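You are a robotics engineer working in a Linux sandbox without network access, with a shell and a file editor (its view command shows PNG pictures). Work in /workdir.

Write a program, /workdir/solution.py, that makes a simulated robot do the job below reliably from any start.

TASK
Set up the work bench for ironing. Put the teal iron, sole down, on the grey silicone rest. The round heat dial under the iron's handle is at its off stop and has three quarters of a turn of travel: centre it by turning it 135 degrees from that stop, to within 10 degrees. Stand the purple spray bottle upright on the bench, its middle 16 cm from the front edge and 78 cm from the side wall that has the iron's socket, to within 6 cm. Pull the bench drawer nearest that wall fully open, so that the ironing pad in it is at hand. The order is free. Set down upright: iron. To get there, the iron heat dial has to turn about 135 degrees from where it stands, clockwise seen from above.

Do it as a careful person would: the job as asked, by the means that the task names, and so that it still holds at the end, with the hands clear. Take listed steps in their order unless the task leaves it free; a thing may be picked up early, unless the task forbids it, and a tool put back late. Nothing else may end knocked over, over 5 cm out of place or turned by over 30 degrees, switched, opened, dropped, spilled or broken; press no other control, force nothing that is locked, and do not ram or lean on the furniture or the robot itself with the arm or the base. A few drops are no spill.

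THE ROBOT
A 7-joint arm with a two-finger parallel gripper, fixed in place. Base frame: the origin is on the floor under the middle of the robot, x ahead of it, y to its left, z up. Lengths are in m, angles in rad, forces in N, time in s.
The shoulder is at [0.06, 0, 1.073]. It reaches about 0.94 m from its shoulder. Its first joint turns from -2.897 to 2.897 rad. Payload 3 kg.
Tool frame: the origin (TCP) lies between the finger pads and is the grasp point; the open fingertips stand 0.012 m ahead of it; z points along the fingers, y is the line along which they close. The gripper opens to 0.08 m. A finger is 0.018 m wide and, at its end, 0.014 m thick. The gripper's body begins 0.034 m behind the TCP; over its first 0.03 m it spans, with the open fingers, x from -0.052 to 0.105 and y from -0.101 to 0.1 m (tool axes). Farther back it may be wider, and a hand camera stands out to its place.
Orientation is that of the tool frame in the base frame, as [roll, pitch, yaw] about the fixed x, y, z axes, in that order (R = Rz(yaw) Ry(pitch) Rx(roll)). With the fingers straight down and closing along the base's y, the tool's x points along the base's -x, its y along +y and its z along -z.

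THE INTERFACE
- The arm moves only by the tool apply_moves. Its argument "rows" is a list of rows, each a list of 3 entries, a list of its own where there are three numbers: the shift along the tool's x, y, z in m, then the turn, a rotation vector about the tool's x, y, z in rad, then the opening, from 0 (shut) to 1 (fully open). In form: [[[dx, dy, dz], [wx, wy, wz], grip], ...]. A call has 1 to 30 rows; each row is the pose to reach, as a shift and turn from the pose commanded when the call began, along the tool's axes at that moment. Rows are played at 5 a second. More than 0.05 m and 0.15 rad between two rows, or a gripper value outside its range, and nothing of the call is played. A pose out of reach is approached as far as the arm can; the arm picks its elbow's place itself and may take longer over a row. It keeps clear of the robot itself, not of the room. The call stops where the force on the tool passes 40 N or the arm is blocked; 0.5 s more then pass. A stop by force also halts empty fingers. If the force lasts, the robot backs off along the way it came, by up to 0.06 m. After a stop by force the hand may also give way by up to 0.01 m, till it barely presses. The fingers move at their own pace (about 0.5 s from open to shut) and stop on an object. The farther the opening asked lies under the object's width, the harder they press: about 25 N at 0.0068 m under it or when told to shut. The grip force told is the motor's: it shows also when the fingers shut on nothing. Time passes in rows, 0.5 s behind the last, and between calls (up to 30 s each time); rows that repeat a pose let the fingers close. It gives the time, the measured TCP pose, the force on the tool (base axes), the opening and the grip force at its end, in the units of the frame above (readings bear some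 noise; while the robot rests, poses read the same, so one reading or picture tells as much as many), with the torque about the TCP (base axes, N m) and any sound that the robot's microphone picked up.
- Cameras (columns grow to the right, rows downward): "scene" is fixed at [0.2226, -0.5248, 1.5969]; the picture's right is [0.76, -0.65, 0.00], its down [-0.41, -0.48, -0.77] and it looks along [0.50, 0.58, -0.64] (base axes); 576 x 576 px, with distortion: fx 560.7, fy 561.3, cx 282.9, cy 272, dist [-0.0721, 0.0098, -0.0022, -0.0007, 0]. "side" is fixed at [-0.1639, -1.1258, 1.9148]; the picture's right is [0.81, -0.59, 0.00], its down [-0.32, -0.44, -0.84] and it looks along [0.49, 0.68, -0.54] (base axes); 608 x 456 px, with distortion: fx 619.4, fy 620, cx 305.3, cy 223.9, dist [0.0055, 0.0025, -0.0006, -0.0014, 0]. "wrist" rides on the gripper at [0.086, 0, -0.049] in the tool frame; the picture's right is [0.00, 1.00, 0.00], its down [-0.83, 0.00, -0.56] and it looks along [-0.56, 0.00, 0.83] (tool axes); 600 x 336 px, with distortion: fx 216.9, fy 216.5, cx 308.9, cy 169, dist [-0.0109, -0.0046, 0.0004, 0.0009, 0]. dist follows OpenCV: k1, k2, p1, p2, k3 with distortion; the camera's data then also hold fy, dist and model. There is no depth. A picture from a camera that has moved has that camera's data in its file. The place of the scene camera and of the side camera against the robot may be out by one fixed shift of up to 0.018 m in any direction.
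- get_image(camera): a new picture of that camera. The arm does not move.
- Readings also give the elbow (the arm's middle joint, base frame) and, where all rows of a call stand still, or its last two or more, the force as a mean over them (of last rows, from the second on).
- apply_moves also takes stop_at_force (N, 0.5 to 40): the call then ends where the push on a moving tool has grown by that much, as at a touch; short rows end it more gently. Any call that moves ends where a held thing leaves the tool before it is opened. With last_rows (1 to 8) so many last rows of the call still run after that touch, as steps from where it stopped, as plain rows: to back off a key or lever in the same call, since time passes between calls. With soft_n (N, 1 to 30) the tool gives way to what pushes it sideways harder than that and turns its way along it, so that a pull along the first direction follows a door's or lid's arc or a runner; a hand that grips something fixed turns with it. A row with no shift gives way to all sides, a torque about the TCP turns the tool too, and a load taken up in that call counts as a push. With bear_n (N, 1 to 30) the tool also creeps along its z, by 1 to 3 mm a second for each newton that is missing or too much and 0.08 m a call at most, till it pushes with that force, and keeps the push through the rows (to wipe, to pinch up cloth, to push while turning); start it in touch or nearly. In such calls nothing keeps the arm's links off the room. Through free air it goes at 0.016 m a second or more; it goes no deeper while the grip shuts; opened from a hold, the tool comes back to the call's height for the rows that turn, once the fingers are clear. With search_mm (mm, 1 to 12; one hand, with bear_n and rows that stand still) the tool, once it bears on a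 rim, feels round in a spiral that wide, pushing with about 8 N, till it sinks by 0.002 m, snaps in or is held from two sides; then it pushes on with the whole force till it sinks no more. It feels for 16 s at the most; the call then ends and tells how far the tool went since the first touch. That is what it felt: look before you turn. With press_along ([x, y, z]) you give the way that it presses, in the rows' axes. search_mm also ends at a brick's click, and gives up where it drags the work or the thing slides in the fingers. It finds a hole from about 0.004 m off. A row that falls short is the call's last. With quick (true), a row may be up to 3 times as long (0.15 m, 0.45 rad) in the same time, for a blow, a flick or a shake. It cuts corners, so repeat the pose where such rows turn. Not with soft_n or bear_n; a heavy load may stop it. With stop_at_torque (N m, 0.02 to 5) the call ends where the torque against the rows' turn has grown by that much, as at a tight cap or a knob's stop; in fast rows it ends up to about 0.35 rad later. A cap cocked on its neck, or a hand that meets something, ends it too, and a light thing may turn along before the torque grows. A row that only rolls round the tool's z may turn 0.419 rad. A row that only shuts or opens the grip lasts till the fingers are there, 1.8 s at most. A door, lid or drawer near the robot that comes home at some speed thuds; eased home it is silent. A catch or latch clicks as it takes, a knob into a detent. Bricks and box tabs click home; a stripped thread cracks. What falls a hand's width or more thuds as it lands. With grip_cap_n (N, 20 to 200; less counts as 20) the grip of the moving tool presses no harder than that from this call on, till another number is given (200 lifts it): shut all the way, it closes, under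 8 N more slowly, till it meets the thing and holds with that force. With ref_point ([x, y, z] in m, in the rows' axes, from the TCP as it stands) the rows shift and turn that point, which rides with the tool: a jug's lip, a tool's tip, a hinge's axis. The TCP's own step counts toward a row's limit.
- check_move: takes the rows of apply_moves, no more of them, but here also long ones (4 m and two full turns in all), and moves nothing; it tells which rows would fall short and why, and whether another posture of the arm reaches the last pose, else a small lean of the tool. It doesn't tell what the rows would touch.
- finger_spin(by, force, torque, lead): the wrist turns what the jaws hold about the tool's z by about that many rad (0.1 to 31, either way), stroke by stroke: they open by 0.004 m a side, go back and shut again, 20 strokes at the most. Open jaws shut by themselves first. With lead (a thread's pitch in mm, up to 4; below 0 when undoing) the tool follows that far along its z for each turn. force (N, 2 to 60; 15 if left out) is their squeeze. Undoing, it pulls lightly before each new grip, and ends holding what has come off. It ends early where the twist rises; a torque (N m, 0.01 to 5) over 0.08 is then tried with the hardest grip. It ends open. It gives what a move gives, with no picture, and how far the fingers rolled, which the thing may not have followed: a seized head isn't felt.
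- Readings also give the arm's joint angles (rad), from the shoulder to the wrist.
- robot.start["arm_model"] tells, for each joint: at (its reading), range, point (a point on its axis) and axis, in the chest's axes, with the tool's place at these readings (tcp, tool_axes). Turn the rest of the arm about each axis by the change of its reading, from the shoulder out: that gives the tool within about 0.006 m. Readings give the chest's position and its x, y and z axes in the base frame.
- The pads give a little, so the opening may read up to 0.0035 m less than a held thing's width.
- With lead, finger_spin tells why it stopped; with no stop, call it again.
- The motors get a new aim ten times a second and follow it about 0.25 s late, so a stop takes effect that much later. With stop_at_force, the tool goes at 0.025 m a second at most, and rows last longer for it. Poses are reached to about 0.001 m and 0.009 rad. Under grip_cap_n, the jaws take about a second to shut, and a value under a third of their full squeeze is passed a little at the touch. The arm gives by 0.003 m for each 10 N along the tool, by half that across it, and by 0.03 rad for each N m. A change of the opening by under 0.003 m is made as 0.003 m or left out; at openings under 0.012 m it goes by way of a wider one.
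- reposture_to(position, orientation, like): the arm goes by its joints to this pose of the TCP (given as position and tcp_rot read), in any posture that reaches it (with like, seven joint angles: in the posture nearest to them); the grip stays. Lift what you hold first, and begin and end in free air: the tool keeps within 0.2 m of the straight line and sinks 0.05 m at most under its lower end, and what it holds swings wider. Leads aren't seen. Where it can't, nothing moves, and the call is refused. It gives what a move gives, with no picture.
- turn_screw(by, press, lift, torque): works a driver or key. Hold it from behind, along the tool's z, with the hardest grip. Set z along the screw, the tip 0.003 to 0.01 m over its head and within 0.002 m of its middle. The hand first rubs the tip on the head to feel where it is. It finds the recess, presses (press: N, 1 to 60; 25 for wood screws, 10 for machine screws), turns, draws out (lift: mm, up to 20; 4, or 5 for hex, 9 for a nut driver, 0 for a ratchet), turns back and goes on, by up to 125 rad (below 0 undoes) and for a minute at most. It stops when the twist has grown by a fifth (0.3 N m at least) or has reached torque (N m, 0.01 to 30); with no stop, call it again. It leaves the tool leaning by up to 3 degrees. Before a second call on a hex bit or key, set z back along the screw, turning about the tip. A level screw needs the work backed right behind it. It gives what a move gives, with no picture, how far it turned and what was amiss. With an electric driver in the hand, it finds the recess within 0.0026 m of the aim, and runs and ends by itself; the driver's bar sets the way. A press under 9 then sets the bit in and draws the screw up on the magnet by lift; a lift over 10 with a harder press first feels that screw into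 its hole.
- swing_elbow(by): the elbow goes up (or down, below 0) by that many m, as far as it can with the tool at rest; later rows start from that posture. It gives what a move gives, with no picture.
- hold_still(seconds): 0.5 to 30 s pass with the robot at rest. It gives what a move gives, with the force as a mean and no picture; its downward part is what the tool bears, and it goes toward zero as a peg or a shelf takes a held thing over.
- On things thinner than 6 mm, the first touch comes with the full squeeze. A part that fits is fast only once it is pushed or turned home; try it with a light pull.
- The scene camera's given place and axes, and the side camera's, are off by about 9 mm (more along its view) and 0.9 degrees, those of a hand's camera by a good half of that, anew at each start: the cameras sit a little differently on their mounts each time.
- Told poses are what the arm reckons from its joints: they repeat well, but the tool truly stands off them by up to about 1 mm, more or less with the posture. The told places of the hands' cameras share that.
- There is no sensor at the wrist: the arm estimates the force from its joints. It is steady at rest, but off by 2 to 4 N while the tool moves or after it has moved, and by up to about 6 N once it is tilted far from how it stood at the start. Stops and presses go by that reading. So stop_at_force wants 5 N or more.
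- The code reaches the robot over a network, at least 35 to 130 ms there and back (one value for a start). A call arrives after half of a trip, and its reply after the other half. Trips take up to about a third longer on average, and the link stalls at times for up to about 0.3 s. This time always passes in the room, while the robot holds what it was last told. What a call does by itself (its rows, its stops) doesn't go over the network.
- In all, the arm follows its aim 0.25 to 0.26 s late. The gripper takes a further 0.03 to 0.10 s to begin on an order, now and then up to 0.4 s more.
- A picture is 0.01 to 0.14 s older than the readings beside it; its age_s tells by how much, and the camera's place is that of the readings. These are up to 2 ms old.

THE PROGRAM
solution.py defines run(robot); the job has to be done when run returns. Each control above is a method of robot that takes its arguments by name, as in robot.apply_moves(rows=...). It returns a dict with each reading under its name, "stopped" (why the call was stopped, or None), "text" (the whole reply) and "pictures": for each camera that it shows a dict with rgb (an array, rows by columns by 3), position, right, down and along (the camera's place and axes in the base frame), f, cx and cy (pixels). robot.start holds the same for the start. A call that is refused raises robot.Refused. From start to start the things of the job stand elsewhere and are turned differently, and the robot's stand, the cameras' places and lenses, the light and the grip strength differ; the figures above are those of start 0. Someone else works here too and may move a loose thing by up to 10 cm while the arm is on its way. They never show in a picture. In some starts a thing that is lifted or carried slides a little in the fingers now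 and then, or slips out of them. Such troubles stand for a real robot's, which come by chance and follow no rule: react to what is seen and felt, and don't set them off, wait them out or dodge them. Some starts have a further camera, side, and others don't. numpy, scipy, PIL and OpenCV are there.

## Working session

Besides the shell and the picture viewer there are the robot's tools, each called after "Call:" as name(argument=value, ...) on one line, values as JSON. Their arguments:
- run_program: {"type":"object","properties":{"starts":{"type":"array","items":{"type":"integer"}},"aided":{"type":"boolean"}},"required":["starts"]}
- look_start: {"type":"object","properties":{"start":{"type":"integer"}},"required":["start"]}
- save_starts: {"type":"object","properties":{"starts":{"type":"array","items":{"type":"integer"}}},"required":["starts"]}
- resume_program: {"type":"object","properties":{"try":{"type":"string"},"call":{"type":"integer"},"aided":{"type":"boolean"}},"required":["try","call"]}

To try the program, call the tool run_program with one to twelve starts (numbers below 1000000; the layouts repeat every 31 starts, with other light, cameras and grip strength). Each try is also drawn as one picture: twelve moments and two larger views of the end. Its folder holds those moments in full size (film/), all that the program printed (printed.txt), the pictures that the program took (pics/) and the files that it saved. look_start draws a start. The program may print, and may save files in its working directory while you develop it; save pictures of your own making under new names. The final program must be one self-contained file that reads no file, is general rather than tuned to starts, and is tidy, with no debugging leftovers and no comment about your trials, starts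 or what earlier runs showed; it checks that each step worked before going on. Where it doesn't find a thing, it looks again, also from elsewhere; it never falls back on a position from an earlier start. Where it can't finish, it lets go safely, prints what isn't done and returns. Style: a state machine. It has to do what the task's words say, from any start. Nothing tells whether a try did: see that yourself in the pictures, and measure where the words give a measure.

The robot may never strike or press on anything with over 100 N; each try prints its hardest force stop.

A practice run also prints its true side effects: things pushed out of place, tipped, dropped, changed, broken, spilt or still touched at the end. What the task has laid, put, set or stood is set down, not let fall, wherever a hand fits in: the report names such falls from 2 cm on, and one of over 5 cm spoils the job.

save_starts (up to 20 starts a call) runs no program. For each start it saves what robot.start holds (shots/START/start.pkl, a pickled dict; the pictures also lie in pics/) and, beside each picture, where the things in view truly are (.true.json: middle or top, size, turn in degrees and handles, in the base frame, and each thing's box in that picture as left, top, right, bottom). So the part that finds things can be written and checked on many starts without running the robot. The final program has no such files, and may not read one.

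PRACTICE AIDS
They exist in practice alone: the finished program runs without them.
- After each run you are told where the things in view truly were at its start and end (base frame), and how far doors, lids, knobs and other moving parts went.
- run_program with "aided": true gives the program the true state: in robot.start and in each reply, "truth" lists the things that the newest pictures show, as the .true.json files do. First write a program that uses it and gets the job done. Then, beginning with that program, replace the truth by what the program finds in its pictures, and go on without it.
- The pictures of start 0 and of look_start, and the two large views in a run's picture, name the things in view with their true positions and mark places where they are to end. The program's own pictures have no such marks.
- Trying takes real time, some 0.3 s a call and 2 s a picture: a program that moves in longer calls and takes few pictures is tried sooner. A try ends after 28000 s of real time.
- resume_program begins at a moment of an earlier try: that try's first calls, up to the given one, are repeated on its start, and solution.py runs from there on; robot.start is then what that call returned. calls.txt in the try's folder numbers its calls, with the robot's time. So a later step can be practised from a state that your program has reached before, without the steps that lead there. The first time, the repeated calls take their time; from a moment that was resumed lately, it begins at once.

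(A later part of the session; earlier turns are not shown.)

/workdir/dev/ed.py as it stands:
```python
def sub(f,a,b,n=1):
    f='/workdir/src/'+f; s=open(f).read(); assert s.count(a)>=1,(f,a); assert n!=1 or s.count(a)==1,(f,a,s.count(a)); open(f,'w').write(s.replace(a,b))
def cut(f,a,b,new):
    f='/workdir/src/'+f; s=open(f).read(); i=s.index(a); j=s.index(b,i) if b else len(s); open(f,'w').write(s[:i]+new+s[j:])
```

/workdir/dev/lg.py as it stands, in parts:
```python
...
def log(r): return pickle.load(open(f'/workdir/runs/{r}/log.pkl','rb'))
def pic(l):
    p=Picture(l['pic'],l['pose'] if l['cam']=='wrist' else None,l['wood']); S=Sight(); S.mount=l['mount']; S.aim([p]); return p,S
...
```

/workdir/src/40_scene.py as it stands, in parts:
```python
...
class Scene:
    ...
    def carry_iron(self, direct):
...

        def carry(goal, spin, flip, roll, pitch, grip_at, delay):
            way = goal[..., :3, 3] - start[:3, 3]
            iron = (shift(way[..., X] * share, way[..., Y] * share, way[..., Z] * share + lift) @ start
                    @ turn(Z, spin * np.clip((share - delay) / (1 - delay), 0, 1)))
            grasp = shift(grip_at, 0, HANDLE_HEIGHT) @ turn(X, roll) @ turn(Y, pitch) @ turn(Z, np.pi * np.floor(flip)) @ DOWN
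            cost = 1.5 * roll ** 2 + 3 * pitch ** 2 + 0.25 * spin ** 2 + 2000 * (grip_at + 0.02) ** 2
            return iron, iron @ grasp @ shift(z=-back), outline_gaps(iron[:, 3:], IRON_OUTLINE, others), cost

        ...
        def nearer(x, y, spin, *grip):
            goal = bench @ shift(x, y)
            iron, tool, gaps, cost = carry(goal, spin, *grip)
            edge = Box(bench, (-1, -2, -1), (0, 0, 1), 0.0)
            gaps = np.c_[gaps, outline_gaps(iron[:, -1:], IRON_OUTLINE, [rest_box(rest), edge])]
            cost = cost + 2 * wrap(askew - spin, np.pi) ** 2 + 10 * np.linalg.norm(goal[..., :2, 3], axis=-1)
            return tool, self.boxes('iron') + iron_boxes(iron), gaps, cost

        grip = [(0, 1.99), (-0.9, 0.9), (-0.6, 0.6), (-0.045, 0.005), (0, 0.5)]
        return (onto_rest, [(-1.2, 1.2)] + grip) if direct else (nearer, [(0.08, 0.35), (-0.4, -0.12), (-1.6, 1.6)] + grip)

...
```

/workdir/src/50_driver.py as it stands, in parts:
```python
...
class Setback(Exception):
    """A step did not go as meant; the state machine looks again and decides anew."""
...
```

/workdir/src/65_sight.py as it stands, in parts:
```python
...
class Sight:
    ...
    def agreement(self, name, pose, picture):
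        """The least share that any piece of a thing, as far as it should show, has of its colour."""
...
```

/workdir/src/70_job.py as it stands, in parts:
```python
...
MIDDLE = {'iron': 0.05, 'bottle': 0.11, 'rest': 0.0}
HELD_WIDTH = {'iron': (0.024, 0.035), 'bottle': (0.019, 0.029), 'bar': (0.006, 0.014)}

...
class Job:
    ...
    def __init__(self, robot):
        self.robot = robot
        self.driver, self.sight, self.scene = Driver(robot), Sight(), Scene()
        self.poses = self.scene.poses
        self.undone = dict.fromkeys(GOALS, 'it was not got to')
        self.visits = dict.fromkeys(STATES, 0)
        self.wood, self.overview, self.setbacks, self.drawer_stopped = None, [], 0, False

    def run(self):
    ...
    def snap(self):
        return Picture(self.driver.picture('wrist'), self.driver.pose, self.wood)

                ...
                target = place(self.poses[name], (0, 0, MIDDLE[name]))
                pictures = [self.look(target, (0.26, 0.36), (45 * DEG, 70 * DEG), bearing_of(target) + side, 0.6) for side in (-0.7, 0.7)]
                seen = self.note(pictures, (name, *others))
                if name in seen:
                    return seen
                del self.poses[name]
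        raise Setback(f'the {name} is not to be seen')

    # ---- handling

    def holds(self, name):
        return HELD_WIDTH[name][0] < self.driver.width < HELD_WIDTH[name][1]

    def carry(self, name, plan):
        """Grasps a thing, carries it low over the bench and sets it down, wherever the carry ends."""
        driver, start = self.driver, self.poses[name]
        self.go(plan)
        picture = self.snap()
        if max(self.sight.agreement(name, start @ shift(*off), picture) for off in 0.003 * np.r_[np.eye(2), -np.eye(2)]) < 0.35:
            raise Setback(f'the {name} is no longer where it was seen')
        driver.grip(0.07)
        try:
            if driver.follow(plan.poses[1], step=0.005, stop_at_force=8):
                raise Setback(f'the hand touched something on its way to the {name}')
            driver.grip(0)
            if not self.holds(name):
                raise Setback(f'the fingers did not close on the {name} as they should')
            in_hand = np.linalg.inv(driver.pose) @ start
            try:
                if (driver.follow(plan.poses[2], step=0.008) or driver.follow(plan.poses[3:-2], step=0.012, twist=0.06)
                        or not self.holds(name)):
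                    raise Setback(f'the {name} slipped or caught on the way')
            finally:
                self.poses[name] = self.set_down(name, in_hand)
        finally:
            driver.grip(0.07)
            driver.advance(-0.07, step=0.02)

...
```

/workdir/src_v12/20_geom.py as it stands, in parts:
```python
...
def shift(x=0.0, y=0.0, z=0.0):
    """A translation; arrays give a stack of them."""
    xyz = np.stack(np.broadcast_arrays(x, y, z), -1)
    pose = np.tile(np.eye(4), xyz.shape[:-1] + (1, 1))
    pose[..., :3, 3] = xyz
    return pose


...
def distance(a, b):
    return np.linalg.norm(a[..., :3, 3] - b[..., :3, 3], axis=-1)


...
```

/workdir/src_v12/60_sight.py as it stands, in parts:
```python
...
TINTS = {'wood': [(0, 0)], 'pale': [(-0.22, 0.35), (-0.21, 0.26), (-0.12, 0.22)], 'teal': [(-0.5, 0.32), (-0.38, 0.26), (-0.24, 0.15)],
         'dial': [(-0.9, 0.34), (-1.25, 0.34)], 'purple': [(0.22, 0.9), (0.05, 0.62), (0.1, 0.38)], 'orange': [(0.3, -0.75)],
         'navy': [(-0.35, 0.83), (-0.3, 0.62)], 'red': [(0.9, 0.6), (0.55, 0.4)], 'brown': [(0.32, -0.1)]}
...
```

View /tmp/m.png

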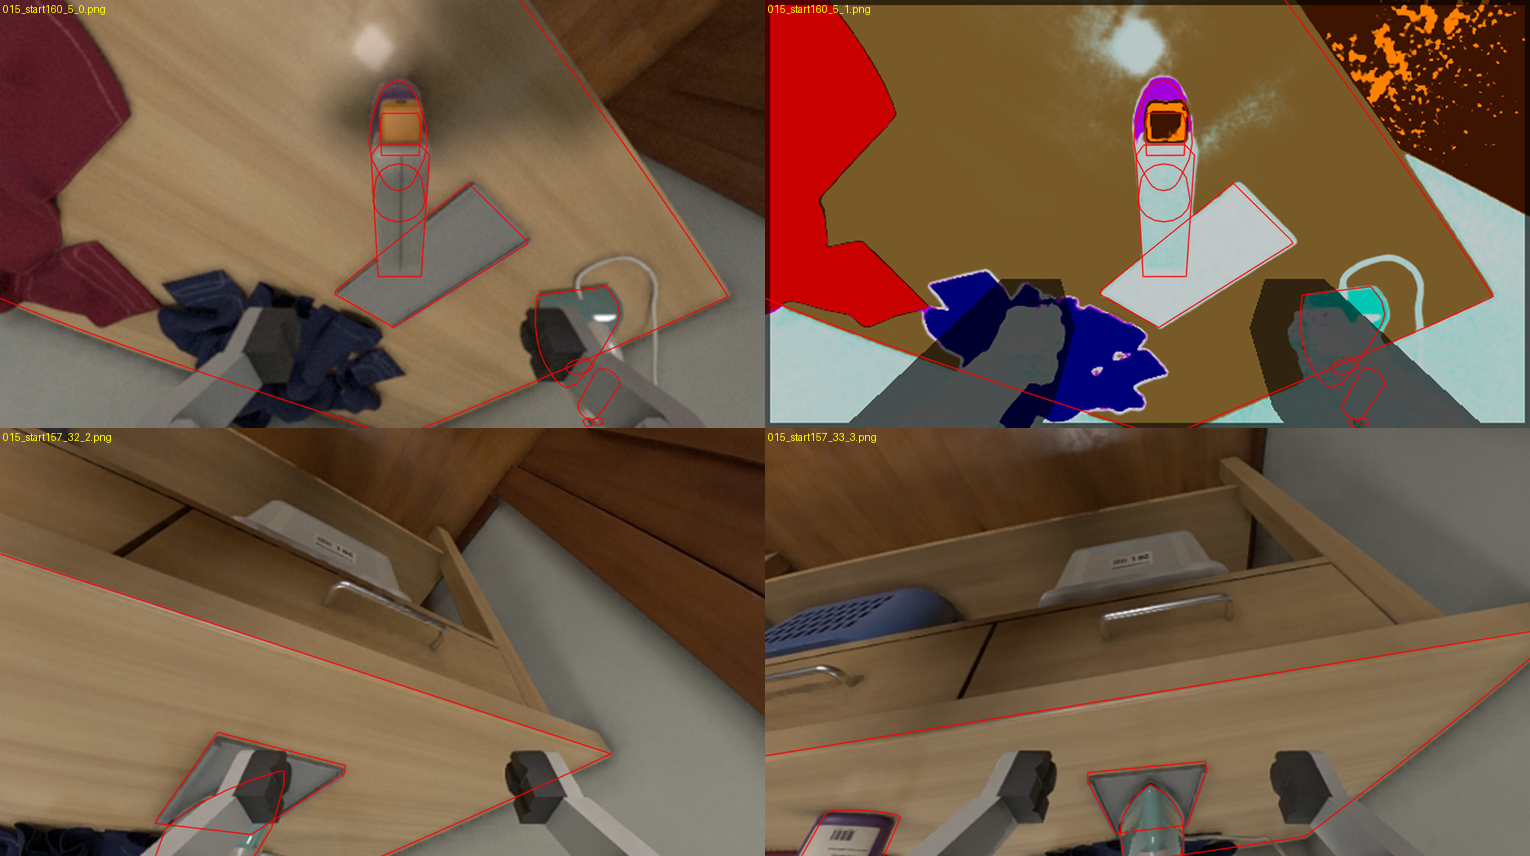

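```bash
cd /workdir/dev; python3 - <<'E'
from lg import *
l=log('015_start160')[4]; p,S=pic(l); lg=np.log(cv2.GaussianBlur(p.rgb,(0,0),0.9)+4); t=lg[...,::2]-lg[...,1:2]-p.wood
print(t[92:108,308:320].mean((0,1)), t[92:108,308:320].std((0,1)))
from ed import *
sub('60_sight.py',"'orange': [(0.3, -0.75)]","'orange': [(0.3, -0.75), (0.22, -0.4)]")
sub('40_scene.py',"def carry(goal, spin, flip, roll, pitch, grip_at, delay):","def carry(goal, spin, flip, roll, pitch, grip_at, depth, delay):")
sub('40_scene.py',"""            cost = 1.5 * roll ** 2 + 3 * pitch ** 2 + 0.25 * spin ** 2 + 2000 * (grip_at + 0.02) ** 2
            return iron, iron @ grasp @ shift(z=-back),""","""            cost = 1.5 * roll ** 2 + 3 * pitch ** 2 + 0.25 * spin ** 2 + 2000 * (grip_at + 0.02) ** 2 - 150 * depth
            return iron, iron @ grasp @ shift(z=depth - back),""")
sub('40_scene.py',"(-0.045, 0.005), (0, 0.5)]","(-0.045, 0.005), (0, 0.012), (0, 0.5)]")
sub('70_job.py',"'iron': (0.024, 0.035)","'iron': (0.018, 0.035)")
sub('70_job.py',"""        picture = self.snap()
        if max(self.sight.agreement(name, start @ shift(*off), picture) for off in 0.003 * np.r_[np.eye(2), -np.eye(2)]) < 0.35:
            raise Setback(f'the {name} is no longer where it was seen')
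""","""        self.confirm(name)
""")
sub('70_job.py',"""    # ---- handling
""","""    def confirm(self, name):
        \"\"\"A last look before the grasp. It is left out where its doubt has just been cleared by a closer one.\"\"\"
        pose, doubted = self.poses[name], self.doubted.pop(name, None)
        if doubted is None or distance(pose, doubted) > 0.008:
            picture = self.snap()
            nearby = [pose @ shift(*off) for off in 0.003 * np.r_[np.eye(2), -np.eye(2)]]
            if max(self.sight.agreement(name, near, picture) for near in nearby) < 0.35:
                self.doubted[name] = pose
                raise Setback(f'the {name} does not show where it was seen')

    # ---- handling
""")
sub('70_job.py',"        self.wood, self.overview, self.setbacks, self.drawer_stopped = None, [], 0, False\n","        self.wood, self.overview, self.doubted = None, [], {}\n        self.setbacks, self.drawer_stopped = 0, False\n")
E
cd ..; ./mk.sh; awk '/== iron 1/{f=1} /== dial 1/{f=0} f' runs/015_start162/out.txt | grep -vE "  pic|route|agree" | sed -E "s/'step': //; s/: the force on the.*//; s/\| time.*//; s/bottle \([^)]*\) [0-9]+//" | cut -c1-150 | head -16
```

```text
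[ 0.231 -0.327] [0.014 0.056]
1277 solution.py
  56.1 == iron 1
  67.5   seen iron (0.255 -0.112 0.000 110.9) 42  rest (0.275 -0.393 0.000 -0.1) 196
  67.5   plan None
  83.8   seen iron (0.252 -0.116 0.000 111.2) 87 rest (0.271 -0.398 0.000 -0.1) 50
  83.8   plan [-1.018  0.82  -0.544 -0.145 -0.034  0.232]
  99.8   grip 0.07 0.0698
 103.2   move {0.005, 'stop_at_force': 8} (0.265 -0.147 0.129 -64.4) F [-0.1, 0.3, -1.5] w 0.0698  
 104.5   grip 0 0.0295
 105.9   move {0.008} (0.265 -0.148 0.160 -65.1) F [0.2, 1.1, -14.4] w 0.0294  
 115.5   move {0.012, 'twist': 0.06} (0.241 -0.392 0.164 -175.4) F [-1.1, 1.8, -11.7] w 0.0294  
 119.5   move {0.002, 'stop_at_force': 9} (0.241 -0.392 0.139 -175.9) F [-0.2, 2.2, -10.7] w 0.0294 stopped in row 17
 120.9   move {0.002, 'stop_at_force': 9} (0.241 -0.392 0.139 -175.4) F [-3.3, 0.2, -9.6] w 0.0294 stopped in row 4
 123.1   grip 0.07 0.0693
 124.5   move {0.02} (0.231 -0.357 0.199 -175.5) F [-0.8, -0.2, -1.0] w 0.0694  
 124.5 == iron 2
 131.1   grip 0.08 0.08
```

Call:
run_program(starts=[157,182,69,162])

```text
start 157: the program ran to its end; ended at 274 s after 143 calls; force stops 0; side effects: none; picture: runs/016_start157/film.png
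truly, at the start (base frame, m): iron middle [0.764, 0.466, 0.836], turned 13.0 degrees; silicone iron rest middle [0.812, 0.259, 0.766], turned -99.0 degrees; iron heat dial middle [0.778, 0.47, 0.839], turned to 0.0 degrees (shut 0.0, open 270.0); small spray bottle middle [0.716, 0.023, 0.872], turned 56.0 degrees; work bench top [0.98, -0.12, 0.76], turned 90.0 degrees; left bench drawer middle [0.712, 0.334, 0.632], slid to 0.0 (shut 0.0, open 0.33); door handle middle [0.193, 0.682, 1.0], turned to -0.0 degrees (shut 0.0, open 40.0); room door middle [-0.129, 0.68, 1.018], turned to 0.0 degrees (shut 0.0, open 90.0)
truly, at the end (base frame, m): iron middle [0.809, 0.263, 0.841], turned -9.0 degrees; silicone iron rest middle [0.812, 0.259, 0.766], turned -99.0 degrees; iron heat dial middle [0.823, 0.261, 0.845], turned to 136.3 degrees (shut 0.0, open 270.0); small spray bottle middle [0.68, -0.133, 0.872], turned 55.0 degrees; work bench top [0.98, -0.12, 0.76], turned 90.0 degrees; left bench drawer middle [0.382, 0.333, 0.632], slid to 0.33 (shut 0.0, open 0.33); bench light switch rocker middle [0.58, 0.645, 1.243], turned to 7.0 degrees (shut -7.0, open 7.0); iron plug middle [0.83, 0.648, 1.3], turned 0.0 degrees; iron cord middle [0.919, 0.465, 0.934]
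truly, parts that move: iron heat dial turns from 0 (shut) to 270 (open) degrees: 0 at the start, 0 to 136.3 on the way, 136.3 at the end; left bench drawer slides from 0 (shut) to 330 (open) mm: 0 at the start, 0 to 330 on the way, 330 at the end; door handle turns from 0 (shut) to 40 (open) degrees: -0 at the start, -0 to -0 on the way, -0 at the end; room door turns from 0 (shut) to 90 (open) degrees: 0 at the start, 0 to 0 on the way, 0 at the end; bench light switch rocker turns from -7 (shut) to 7 (open) degrees: 7 at the start, 7 to 7 on the way, 7 at the end; small spray bottle trigger turns from 0 (shut) to 20 (open) degrees: -0 at the start, -0 to -0 on the way, -0 at the end; middle bench drawer slides from 0 (shut) to 330 (open) mm: 0 at the start, 0 to 0 on the way, 0 at the end
iron: the iron slipped or caught on the way
drawer: the bar of the drawer is not to be seen
The bench is set up for ironing.
[1, 1, 2, 3, 2, 3, 1]

start 182: the program ran to its end; ended at 239 s after 128 calls; force stops 0; side effects: none; picture: runs/016_start182/film.png
truly, at the start (base frame, m): iron middle [0.937, -0.186, 0.836], turned 178.0 degrees; silicone iron rest middle [0.742, -0.389, 0.766], turned 45.0 degrees; iron heat dial middle [0.922, -0.185, 0.839], turned to 0.0 degrees (shut 0.0, open 270.0); small spray bottle middle [0.491, -0.48, 0.872], turned 130.0 degrees; work bench top [0.608, -0.778, 0.76], turned 45.0 degrees; left bench drawer middle [0.739, -0.268, 0.632], slid to 0.0 (shut 0.0, open 0.33); small spray bottle trigger middle [0.511, -0.503, 0.94], turned to -0.0 degrees (shut 0.0, open 20.0)
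truly, at the end (base frame, m): iron middle [0.745, -0.387, 0.841], turned 134.0 degrees; silicone iron rest middle [0.741, -0.39, 0.766], turned 44.0 degrees; iron heat dial middle [0.735, -0.377, 0.845], turned to 134.8 degrees (shut 0.0, open 270.0); small spray bottle middle [0.401, -0.579, 0.872], turned 125.0 degrees; work bench top [0.608, -0.778, 0.76], turned 45.0 degrees; left bench drawer middle [0.506, -0.035, 0.632], slid to 0.33 (shut 0.0, open 0.33); iron cord middle [0.817, -0.269, 0.982]; bench light switch rocker middle [0.866, 0.046, 1.243], turned to 7.0 degrees (shut -7.0, open 7.0); iron plug middle [1.045, -0.129, 1.3], turned -45.0 degrees
truly, parts that move: iron heat dial turns from 0 (shut) to 270 (open) degrees: 0 at the start, 0 to 134.8 on the way, 134.8 at the end; left bench drawer slides from 0 (shut) to 330 (open) mm: 0 at the start, 0 to 330 on the way, 330 at the end; small spray bottle trigger turns from 0 (shut) to 20 (open) degrees: -0 at the start, -0 to -0 on the way, -0 at the end; bench light switch rocker turns from -7 (shut) to 7 (open) degrees: 7 at the start, 7 to 7 on the way, 7 at the end; middle bench drawer slides from 0 (shut) to 330 (open) mm: 0 at the start, 0 to 0 on the way, 0 at the end; door handle turns from 0 (shut) to 40 (open) degrees: -0 at the start, -0 to -0 on the way, -0 at the end; room door turns from 0 (shut) to 90 (open) degrees: 0 at the start, 0 to 0 on the way, 0 at the end
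The bench is set up for ironing.
[1, 1, 2, 2, 3, 2, 1]

start 69: the program ran to its end; ended at 357 s after 195 calls; force stops 0; side effects: none; picture: runs/016_start69/film.png
truly, at the start (base frame, m): iron middle [0.878, 0.329, 0.836], turned -69.0 degrees; silicone iron rest middle [0.9, 0.05, 0.766], turned 90.0 degrees; iron heat dial middle [0.883, 0.315, 0.839], turned to 0.0 degrees (shut 0.0, open 270.0); small spray bottle middle [0.816, -0.089, 0.872], turned 43.0 degrees; work bench top [1.08, -0.32, 0.76], turned 90.0 degrees; left bench drawer middle [0.812, 0.134, 0.632], slid to 0.0 (shut 0.0, open 0.33); latch bolt middle [0.392, 0.482, 1.0], slid to -0.0 (shut 0.0, open 0.014); door handle middle [0.293, 0.482, 1.0], turned to -0.0 degrees (shut 0.0, open 40.0); bench light switch rocker middle [0.68, 0.445, 1.243], turned to 7.0 degrees (shut -7.0, open 7.0)
truly, at the end (base frame, m): iron middle [0.898, 0.052, 0.842], turned 178.0 degrees; silicone iron rest middle [0.9, 0.051, 0.766], turned 90.0 degrees; iron heat dial middle [0.883, 0.053, 0.845], turned to 130.5 degrees (shut 0.0, open 270.0); small spray bottle middle [0.78, -0.321, 0.872], turned 30.0 degrees; work bench top [1.08, -0.32, 0.76], turned 90.0 degrees; left bench drawer middle [0.482, 0.134, 0.632], slid to 0.33 (shut 0.0, open 0.33); iron cord middle [0.867, 0.196, 0.981]; bench light switch rocker middle [0.68, 0.445, 1.243], turned to 7.0 degrees (shut -7.0, open 7.0); iron plug middle [0.93, 0.448, 1.3], turned 0.0 degrees
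truly, parts that move: iron heat dial turns from 0 (shut) to 270 (open) degrees: 0 at the start, 0 to 130.5 on the way, 130.5 at the end; left bench drawer slides from 0 (shut) to 330 (open) mm: 0 at the start, 0 to 330 on the way, 330 at the end; latch bolt slides from 0 (shut) to 14 (open) mm: -0 at the start, -0 to -0 on the way, -0 at the end; door handle turns from 0 (shut) to 40 (open) degrees: -0 at the start, -0 to -0 on the way, -0 at the end; bench light switch rocker turns from -7 (shut) to 7 (open) degrees: 7 at the start, 7 to 7 on the way, 7 at the end; small spray bottle trigger turns from 0 (shut) to 20 (open) degrees: -0 at the start, -0 to -0 on the way, -0 at the end; middle bench drawer slides from 0 (shut) to 330 (open) mm: 0 at the start, 0 to 0 on the way, 0 at the end
iron: the iron slipped or caught on the way
drawer: the bar of the drawer is not to be seen
The bench is set up for ironing.
[1, 1, 2, 3, 3, 5, 1]

start 162: the program ran to its end; ended at 313 s after 168 calls; force stops 0; side effects: none; picture: runs/016_start162/film.png
truly, at the start (base frame, m): iron middle [0.878, 0.329, 0.836], turned -69.0 degrees; silicone iron rest middle [0.9, 0.05, 0.766], turned 90.0 degrees; iron heat dial middle [0.883, 0.315, 0.839], turned to 0.0 degrees (shut 0.0, open 270.0); small spray bottle middle [0.816, -0.089, 0.872], turned 43.0 degrees; work bench top [1.08, -0.32, 0.76], turned 90.0 degrees; left bench drawer middle [0.812, 0.133, 0.632], slid to 0.0 (shut 0.0, open 0.33); door handle middle [0.293, 0.482, 1.0], turned to -0.0 degrees (shut 0.0, open 40.0); bench light switch rocker middle [0.68, 0.445, 1.243], turned to 7.0 degrees (shut -7.0, open 7.0); room door middle [-0.029, 0.48, 1.018], turned to 0.0 degrees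 (shut 0.0, open 90.0)
truly, at the end (base frame, m): iron middle [0.901, 0.053, 0.842], turned 179.0 degrees; silicone iron rest middle [0.9, 0.05, 0.766], turned 90.0 degrees; iron heat dial middle [0.886, 0.053, 0.845], turned to 132.6 degrees (shut 0.0, open 270.0); small spray bottle middle [0.778, -0.342, 0.872], turned 27.0 degrees; work bench top [1.08, -0.32, 0.76], turned 90.0 degrees; left bench drawer middle [0.482, 0.133, 0.632], slid to 0.33 (shut 0.0, open 0.33); iron cord middle [0.866, 0.194, 0.981]; bench light switch rocker middle [0.68, 0.445, 1.243], turned to 7.0 degrees (shut -7.0, open 7.0); iron plug middle [0.93, 0.448, 1.3], turned 0.0 degrees
truly, parts that move: iron heat dial turns from 0 (shut) to 270 (open) degrees: 0 at the start, 0 to 140.6 on the way, 132.6 at the end; left bench drawer slides from 0 (shut) to 330 (open) mm: 0 at the start, 0 to 330 on the way, 330 at the end; door handle turns from 0 (shut) to 40 (open) degrees: -0 at the start, -0 to -0 on the way, -0 at the end; bench light switch rocker turns from -7 (shut) to 7 (open) degrees: 7 at the start, 7 to 7 on the way, 7 at the end; room door turns from 0 (shut) to 90 (open) degrees: 0 at the start, 0 to 0 on the way, 0 at the end; small spray bottle trigger turns from 0 (shut) to 20 (open) degrees: -0 at the start, -0 to -0 on the way, -0 at the end; middle bench drawer slides from 0 (shut) to 330 (open) mm: 0 at the start, 0 to 0 on the way, 0 at the end
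drawer: it found no way there; nothing moved
The bench is set up for ironing.
[1, 1, 2, 2, 4, 4, 1]
```

```bash
cd /workdir; cat mk.sh; wc -l src/*.py; ls runs | tail -20
```

```text
#!/bin/sh
cd /workdir; : > solution.py; for f in src/*.py; do case $f in *10_head*|*65_*) ;; *) printf '\n\n' >> solution.py;; esac; cat $f >> solution.py; done
[ "$1" = final ] || cat dev/trace.py >> solution.py
python3 -c "import ast;ast.parse(open('/workdir/solution.py').read())" && wc -l solution.py
   29 src/10_head.py
   74 src/20_geom.py
  159 src/30_arm.py
  189 src/40_scene.py
   74 src/50_driver.py
  204 src/60_sight.py
  140 src/65_sight.py
  359 src/70_job.py
 1228 total
014_start136
014_start138
014_start139
014_start93
015_start155
015_start157
015_start158
015_start160
015_start162
015_start168
015_start171
015_start172
015_start174
015_start179
015_start182
015_start183
016_start157
016_start162
016_start182
016_start69
```

```bash
cd /workdir; cat src/10_head.py src/20_geom.py src/30_arm.py
```

```text
"""Sets up the work bench for ironing: spray bottle, iron, heat dial and drawer.

Poses are 4x4 matrices in the base frame. The bench's own frame has its origin on the top, in the
corner of front edge and side wall; its x runs into the bench and its y towards that wall.
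"""
from collections import namedtuple
from contextlib import suppress

import cv2
import numpy as np
from scipy.optimize import least_squares
from scipy.spatial.transform import Rotation

X, Y, Z = range(3)
DEG = np.pi / 180

# What the task asks for.
BOTTLE_SPOT = (0.16, -0.78)
DIAL_GOAL = 135 * DEG

# Sizes of the bench and of the things. A thing's origin lies under its middle, its x points to its nose.
TOP_HEIGHT, TOP_DEPTH, TOP_LENGTH = 0.76, 0.92, 1.56
BAR = (-0.007, -0.327, -0.105)
DRAWER_FACE, DRAWER_TOP, DRAWER_WIDTH, DRAWER_TRAVEL = 0.023, -0.036, 0.456, 0.33
REST_THICKNESS = 0.006
HANDLE_HEIGHT = 0.128
DIAL, DIAL_RADIUS, DIAL_FACE = (-0.0147, 0.0, 0.084), 0.020, 0.0017
HEAD_HEIGHT = 0.208
OPEN = 0.08
# ---------------------------------------------------------------- geometry

def shift(x=0.0, y=0.0, z=0.0):
    """A translation; arrays give a stack of them."""
    xyz = np.stack(np.broadcast_arrays(x, y, z), -1)
    pose = np.tile(np.eye(4), xyz.shape[:-1] + (1, 1))
    pose[..., :3, 3] = xyz
    return pose


def turn(axis, angle):
    """A rotation about X, Y or Z; an array gives a stack of them."""
    i, j = (axis + 1) % 3, (axis + 2) % 3
    pose = np.tile(np.eye(4), np.shape(angle) + (1, 1))
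    pose[..., i, i] = pose[..., j, j] = np.cos(angle)
    pose[..., j, i], pose[..., i, j] = np.sin(angle), -np.sin(angle)
    return pose


def make_pose(position, rotation):
    pose = shift(*position)
    pose[:3, :3] = rotation.as_matrix()
    return pose


def along(position, direction):
    """A pose whose z runs along the direction."""
    x, y, z = direction
    return shift(*position) @ turn(Z, np.arctan2(y, x)) @ turn(Y, np.arctan2(np.hypot(x, y), z))


def place(pose, points):
    return np.asarray(points) @ pose[:3, :3].T + pose[:3, 3]


def heading(pose):
    return np.arctan2(pose[..., 1, 0], pose[..., 0, 0])


def wrap(angle, period=2 * np.pi):
    return (angle + period / 2) % period - period / 2


def between(a, b):
    """Shift and rotation vector that lead from pose a to pose b, in a's axes."""
    step = np.linalg.inv(a) @ b
    return step[:3, 3], Rotation.from_matrix(step[:3, :3]).as_rotvec()


def distance(a, b):
    return np.linalg.norm(a[..., :3, 3] - b[..., :3, 3], axis=-1)


DOWN = turn(Y, np.pi)

# An obstacle: a box between two corners in a frame, grown by pad all round.
Box = namedtuple('Box', 'pose low high pad')


def rod(pose, a, b, radius):
    span = np.subtract(b, a)
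    return Box(pose @ along(a, span), (0, 0, 0), (0, 0, np.linalg.norm(span)), radius)


def slack(centres, radii, boxes):
    """Least gap between spheres (centres: ... x 3 x spheres) and each box (result: ... x boxes)."""
    gaps = []
    for box in boxes:
        back = (shift(*np.add(box.low, box.high) / -2) @ np.linalg.inv(box.pose)).astype(np.float32)
        half = np.float32(np.subtract(box.high, box.low) / 2)[:, None]
        out = np.abs(back[..., :3, :3] @ centres + back[..., :3, 3:]) - half
        depth = np.minimum(out.max(-2), 0)
        gaps.append((np.sqrt((np.maximum(out, 0) ** 2).sum(-2)) + depth - radii).min(-1) - box.pad)
    return np.stack(np.broadcast_arrays(*gaps), -1)
# ---------------------------------------------------------------- the arm's model and planning

STAND = [Box(np.eye(4), (-0.2, -0.125, 0.69), (0.165, 0.225, 0.74), 0.015),
         Box(np.eye(4), (-0.08, -0.08, 0.0), (0.08, 0.08, 0.69), 0.02),
         rod(np.eye(4), (-0.17, 0.17, 0.74), (-0.17, 0.17, 2.0), 0.07),
         Box(np.eye(4), (-0.27, 0.05, 1.5), (-0.05, 0.29, 1.7), 0.0)]
TRUNK = rod(np.eye(4), (0.06, 0, 0.74), (0.06, 0, 1.1), 0.13)
COMFORT = 0.03

Plan = namedtuple('Plan', 'poses joints choice')


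def hand_spheres(opening):
    """Rows of x, y, z and radius that cover the hand, in the tool's frame."""
    spheres = [(0.09, 0, -0.058, 0.024), (0.055, 0, -0.078, 0.015), (0, 0, -0.125, 0.047),
               (-0.042, 0, -0.055, 0.014), (-0.04, 0, -0.08, 0.018), (0, -0.06, -0.13, 0.035)]
    for side in (-1, 1):
        spheres += [(0, side * (opening / 2 + 0.006), 0.003, 0.010), (0, side * (opening / 2 + 0.013), -0.02, 0.013),
                    (0, side * 0.075, -0.092, 0.03), (0, side * 0.03, -0.092, 0.032)]
        spheres += [(side * 0.011, y, -0.045, 0.012) for y in np.linspace(-0.091, 0.091, 9)]
    return np.array(spheres)


class Arm:
    """Kinematics for many postures at once, and the searches built on them."""

    def __init__(self, start):
        model = start['arm_model']
        chest = make_pose(start['chest position'], Rotation.from_matrix(np.transpose(start['chest axes'])))
        frames = [chest @ along(point, axis) for point, axis in zip(model['point'], model['axis'])]
        frames.append(chest @ make_pose(model['tcp'], Rotation.from_matrix(np.transpose(model['tool_axes']))))
        self.links = [frames[0]] + [np.linalg.inv(a) @ b for a, b in zip(frames, frames[1:])]
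        self.zero = np.array(model['at'])
        self.low, self.high = np.transpose(model['range'])
        self.low[3], self.high[3], self.high[5] = 0.6, 2.9, 2.5  # neither stretched out nor folded onto itself
        self.shoulder = frames[1]
        self.random = np.random.default_rng(0)

    def frames(self, joints):
        """The frames of the seven joints and the tool: 8 x ... x 3 x 4."""
        cos, sin = np.cos(joints - self.zero)[..., None], np.sin(joints - self.zero)[..., None]
        frames = np.empty((8,) + joints.shape[:-1] + (3, 4))
        frames[0] = self.links[0][:3]
        for i in range(7):
            frame, c, s = frames[i], cos[..., i, :], sin[..., i, :]
            frame[..., X], frame[..., Y] = c * frame[..., X] + s * frame[..., Y], c * frame[..., Y] - s * frame[..., X]
            frames[i + 1] = (frame.reshape(-1, 4) @ self.links[i + 1]).reshape(frame.shape)
        return frames

    def tool(self, joints):
        return np.vstack([self.frames(joints)[7], (0, 0, 0, 1)])

    def solve(self, goals, joints, steps):
        """Takes the least joint motion towards the goals, as the robot does; gives the joints and the miss."""
        for step in range(steps + 1):
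            frames = self.frames(joints)
            tool, axes = frames[7], frames[:7, ..., Z]
            twist = np.cross(tool[..., :3], goals[..., :3, :3], axis=-2).sum(-1) / 2
            error = np.concatenate([goals[..., :3, 3] - tool[..., 3], twist], -1)
            if step == steps:
                return joints, np.linalg.norm(error, axis=-1) + 3 - (tool[..., :3] * goals[..., :3, :3]).sum((-1, -2))
            jacobian = np.concatenate([np.cross(axes, tool[..., 3] - frames[:7, ..., 3]), axes], -1).transpose(1, 0, 2)
            gram = jacobian.transpose(0, 2, 1) @ jacobian + 1e-4 * np.eye(6)
            move = (jacobian @ np.linalg.solve(gram, error[..., None]))[..., 0]
            move /= np.maximum(1, np.abs(move).max(1, keepdims=True) / 0.5)
            joints = np.clip(joints + move, self.low, self.high)

    def gaps(self, joints, boxes, opening):
        """The arm's gap to each box, to its stand and to its own trunk."""
        frames = self.frames(joints)
        shoulder, elbow, wrist, flange = (frames[i, ..., 3] for i in (1, 3, 5, 6))
        across, tool = frames[5, ..., Z], frames[7]
        limbs = [(elbow, 0.09), (0.35 * shoulder + 0.65 * frames[2, ..., 3], 0.075), (0.7 * elbow + 0.3 * wrist, 0.085),
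                 (0.35 * elbow + 0.65 * wrist, 0.075), (wrist + 0.04 * across, 0.065), (wrist - 0.04 * across, 0.065),
                 (flange - 0.115 * tool[..., Z], 0.055), (flange - 0.06 * tool[..., Z], 0.05)]
        hand = hand_spheres(opening)
        centres = np.concatenate([np.stack([centre for centre, _ in limbs], -1),
                                  tool[..., :3] @ hand[:, :3].T + tool[..., 3:]], -1).astype(np.float32)
        radii = np.float32([radius for _, radius in limbs] + list(hand[:, 3]))
        return np.concatenate([slack(centres, radii, boxes + STAND), slack(centres[..., 4:], radii[4:], [TRUNK])], -1)

    def search(self, task, bounds, now, opening, tries):
        """Finds the best choice within the bounds, with the postures for it; None if nothing fits.

        task turns choices (one column each) into tool paths, the boxes in their way, the gaps of
        what is carried, and a cost.
        """
        low, high = np.transpose(bounds)
        choices = self.random.uniform(low, high, (tries, len(low)))
        seeds = self.random.uniform((-1, -0.6, -1.3, 1.0, -2, 0.5, -3.3), (1.8, 1.3, 1.3, 2.5, 2, 1.8, 1.7), (tries, 7))
        seeds[:tries // 5] = now
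        best, best_cost = None, np.inf
        for spread in (0.12, 0.07, 0.04, 0.02, 0):
            poses = task(*choices.T[..., None])[0]
            joints, miss = self.solve(poses[:, 0], seeds, 16)
            keep = np.argsort(np.maximum(miss, 1e-3), kind='stable')[:tries // 2]
            choices, path, miss = choices[keep], [joints[keep]], miss[keep]
            poses, boxes, load_gaps, cost = task(*choices.T[..., None])
            for k in range(1, poses.shape[1]):
                joints, error = self.solve(poses[:, k], path[-1], 3)
                path.append(joints)
                miss = np.maximum(miss, error)
            path = np.stack(path, 1)
            gaps = np.c_[self.gaps(path, boxes, opening).min(1), load_gaps]
            margin = np.minimum(path - self.low, self.high - path).min(1)
            fault = np.maximum(miss - 0.002, 0) + np.maximum(-gaps, 0).sum(1) + np.maximum(0.03 - margin, 0).sum(1) / 5
            cost = (cost.ravel() + 10 * (fault > 0) + 300 * fault + (np.maximum(1 - gaps / COMFORT, 0) ** 2).sum(1)
                    + 2 * (np.maximum(1 - margin / 0.35, 0) ** 2).sum(1) + 0.1 * np.linalg.norm(path[:, 0] - now, axis=1)
                    + 0.3 * (np.diff(path, axis=1) ** 2).sum((1, 2)))
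            order = np.argsort(cost)
            first = order[0]
            if fault[first] == 0 and cost[first] < best_cost:
                best, best_cost = Plan(poses[first], path[first], choices[first]), cost[first]
            parents = np.resize(order[:max(4, int(spread * 300))], tries // 6)
            noise = self.random.normal(0, spread, (len(parents), len(low) + 7))
            choices = np.clip(choices[parents] + noise[:, 7:] * (high - low), low, high)
            seeds = path[parents, 0] + 3 * noise[:, :7]
        return best

    def route(self, start, goal, boxes, opening):
        """Postures that lead from start to goal, straight in the joints and clear of the boxes; or None."""
        ends = self.gaps(np.array([start, goal]), boxes, opening)
        straight = np.linspace(start, goal, 5)
        bulges = np.array([(0, 0.7, 1, 0.7, 0), (0, 1, 0, 0, 0), (0, 0, 1, 0, 0), (0, 0, 0, 1, 0)]).T

        def judge(ways):
            """How far each way cuts into the room that it should leave, and its cost."""
            legs = np.diff(ways, axis=1)
            path = (ways[:, :-1, None] + np.linspace(0, 1, 14)[:, None] * legs[:, :, None]).reshape(len(ways), -1, 7)
            # Where an end is tight, the gap asked for grows with the way from it.
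            wanted = np.minimum(*(end - 0.003 + 0.01 * np.linalg.norm(path - q, axis=-1, keepdims=True)
                                  for end, q in zip(ends, (start, goal))))
            fault = np.maximum(np.minimum(wanted, 0.02) - self.gaps(path, boxes, opening), 0).sum((1, 2))
            return fault, 100 * fault + 5 * (fault > 0) + np.sqrt((legs ** 2).sum((1, 2)))

        if judge(straight[None])[0] == 0:
            return [goal]
        for reach in (0.35, 0.7, 1.0):
            best = straight[None]
            for spread in reach * 0.75 ** np.arange(10):
                ways = np.resize(best, (90, 5, 7)) + bulges @ self.random.normal(0, spread / 2, (90, 4, 7))
                ways[:, 1:-1] = np.clip(ways[:, 1:-1], self.low + 0.03, self.high - 0.03)
                ways = np.r_[ways, best, (best + straight) / 2]
                fault, cost = judge(ways)
                best = ways[np.argsort(cost)[:6]]
            if fault[cost.argmin()] == 0:
                return list(best[0, 1:])
        return None

    def way_out(self, joints, boxes, opening):
        """The tool's pose after the short straight move, upward by preference, that leaves the arm most room."""
        ways = self.random.normal(size=(200, 3))
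        ways *= 0.02 / np.linalg.norm(ways, axis=1, keepdims=True)
        path, room = np.tile(joints, (len(ways), 1)), 50 * ways[:, Z]
        for step in (1, 2, 3):
            goals = shift(*(step * ways).T) @ self.tool(joints)
            path, miss = self.solve(goals, path, 3)
            room = room - np.exp(-self.gaps(path, boxes, opening) / 0.02).sum(1) - 1000 * miss
        return goals[np.argmax(room)]
```

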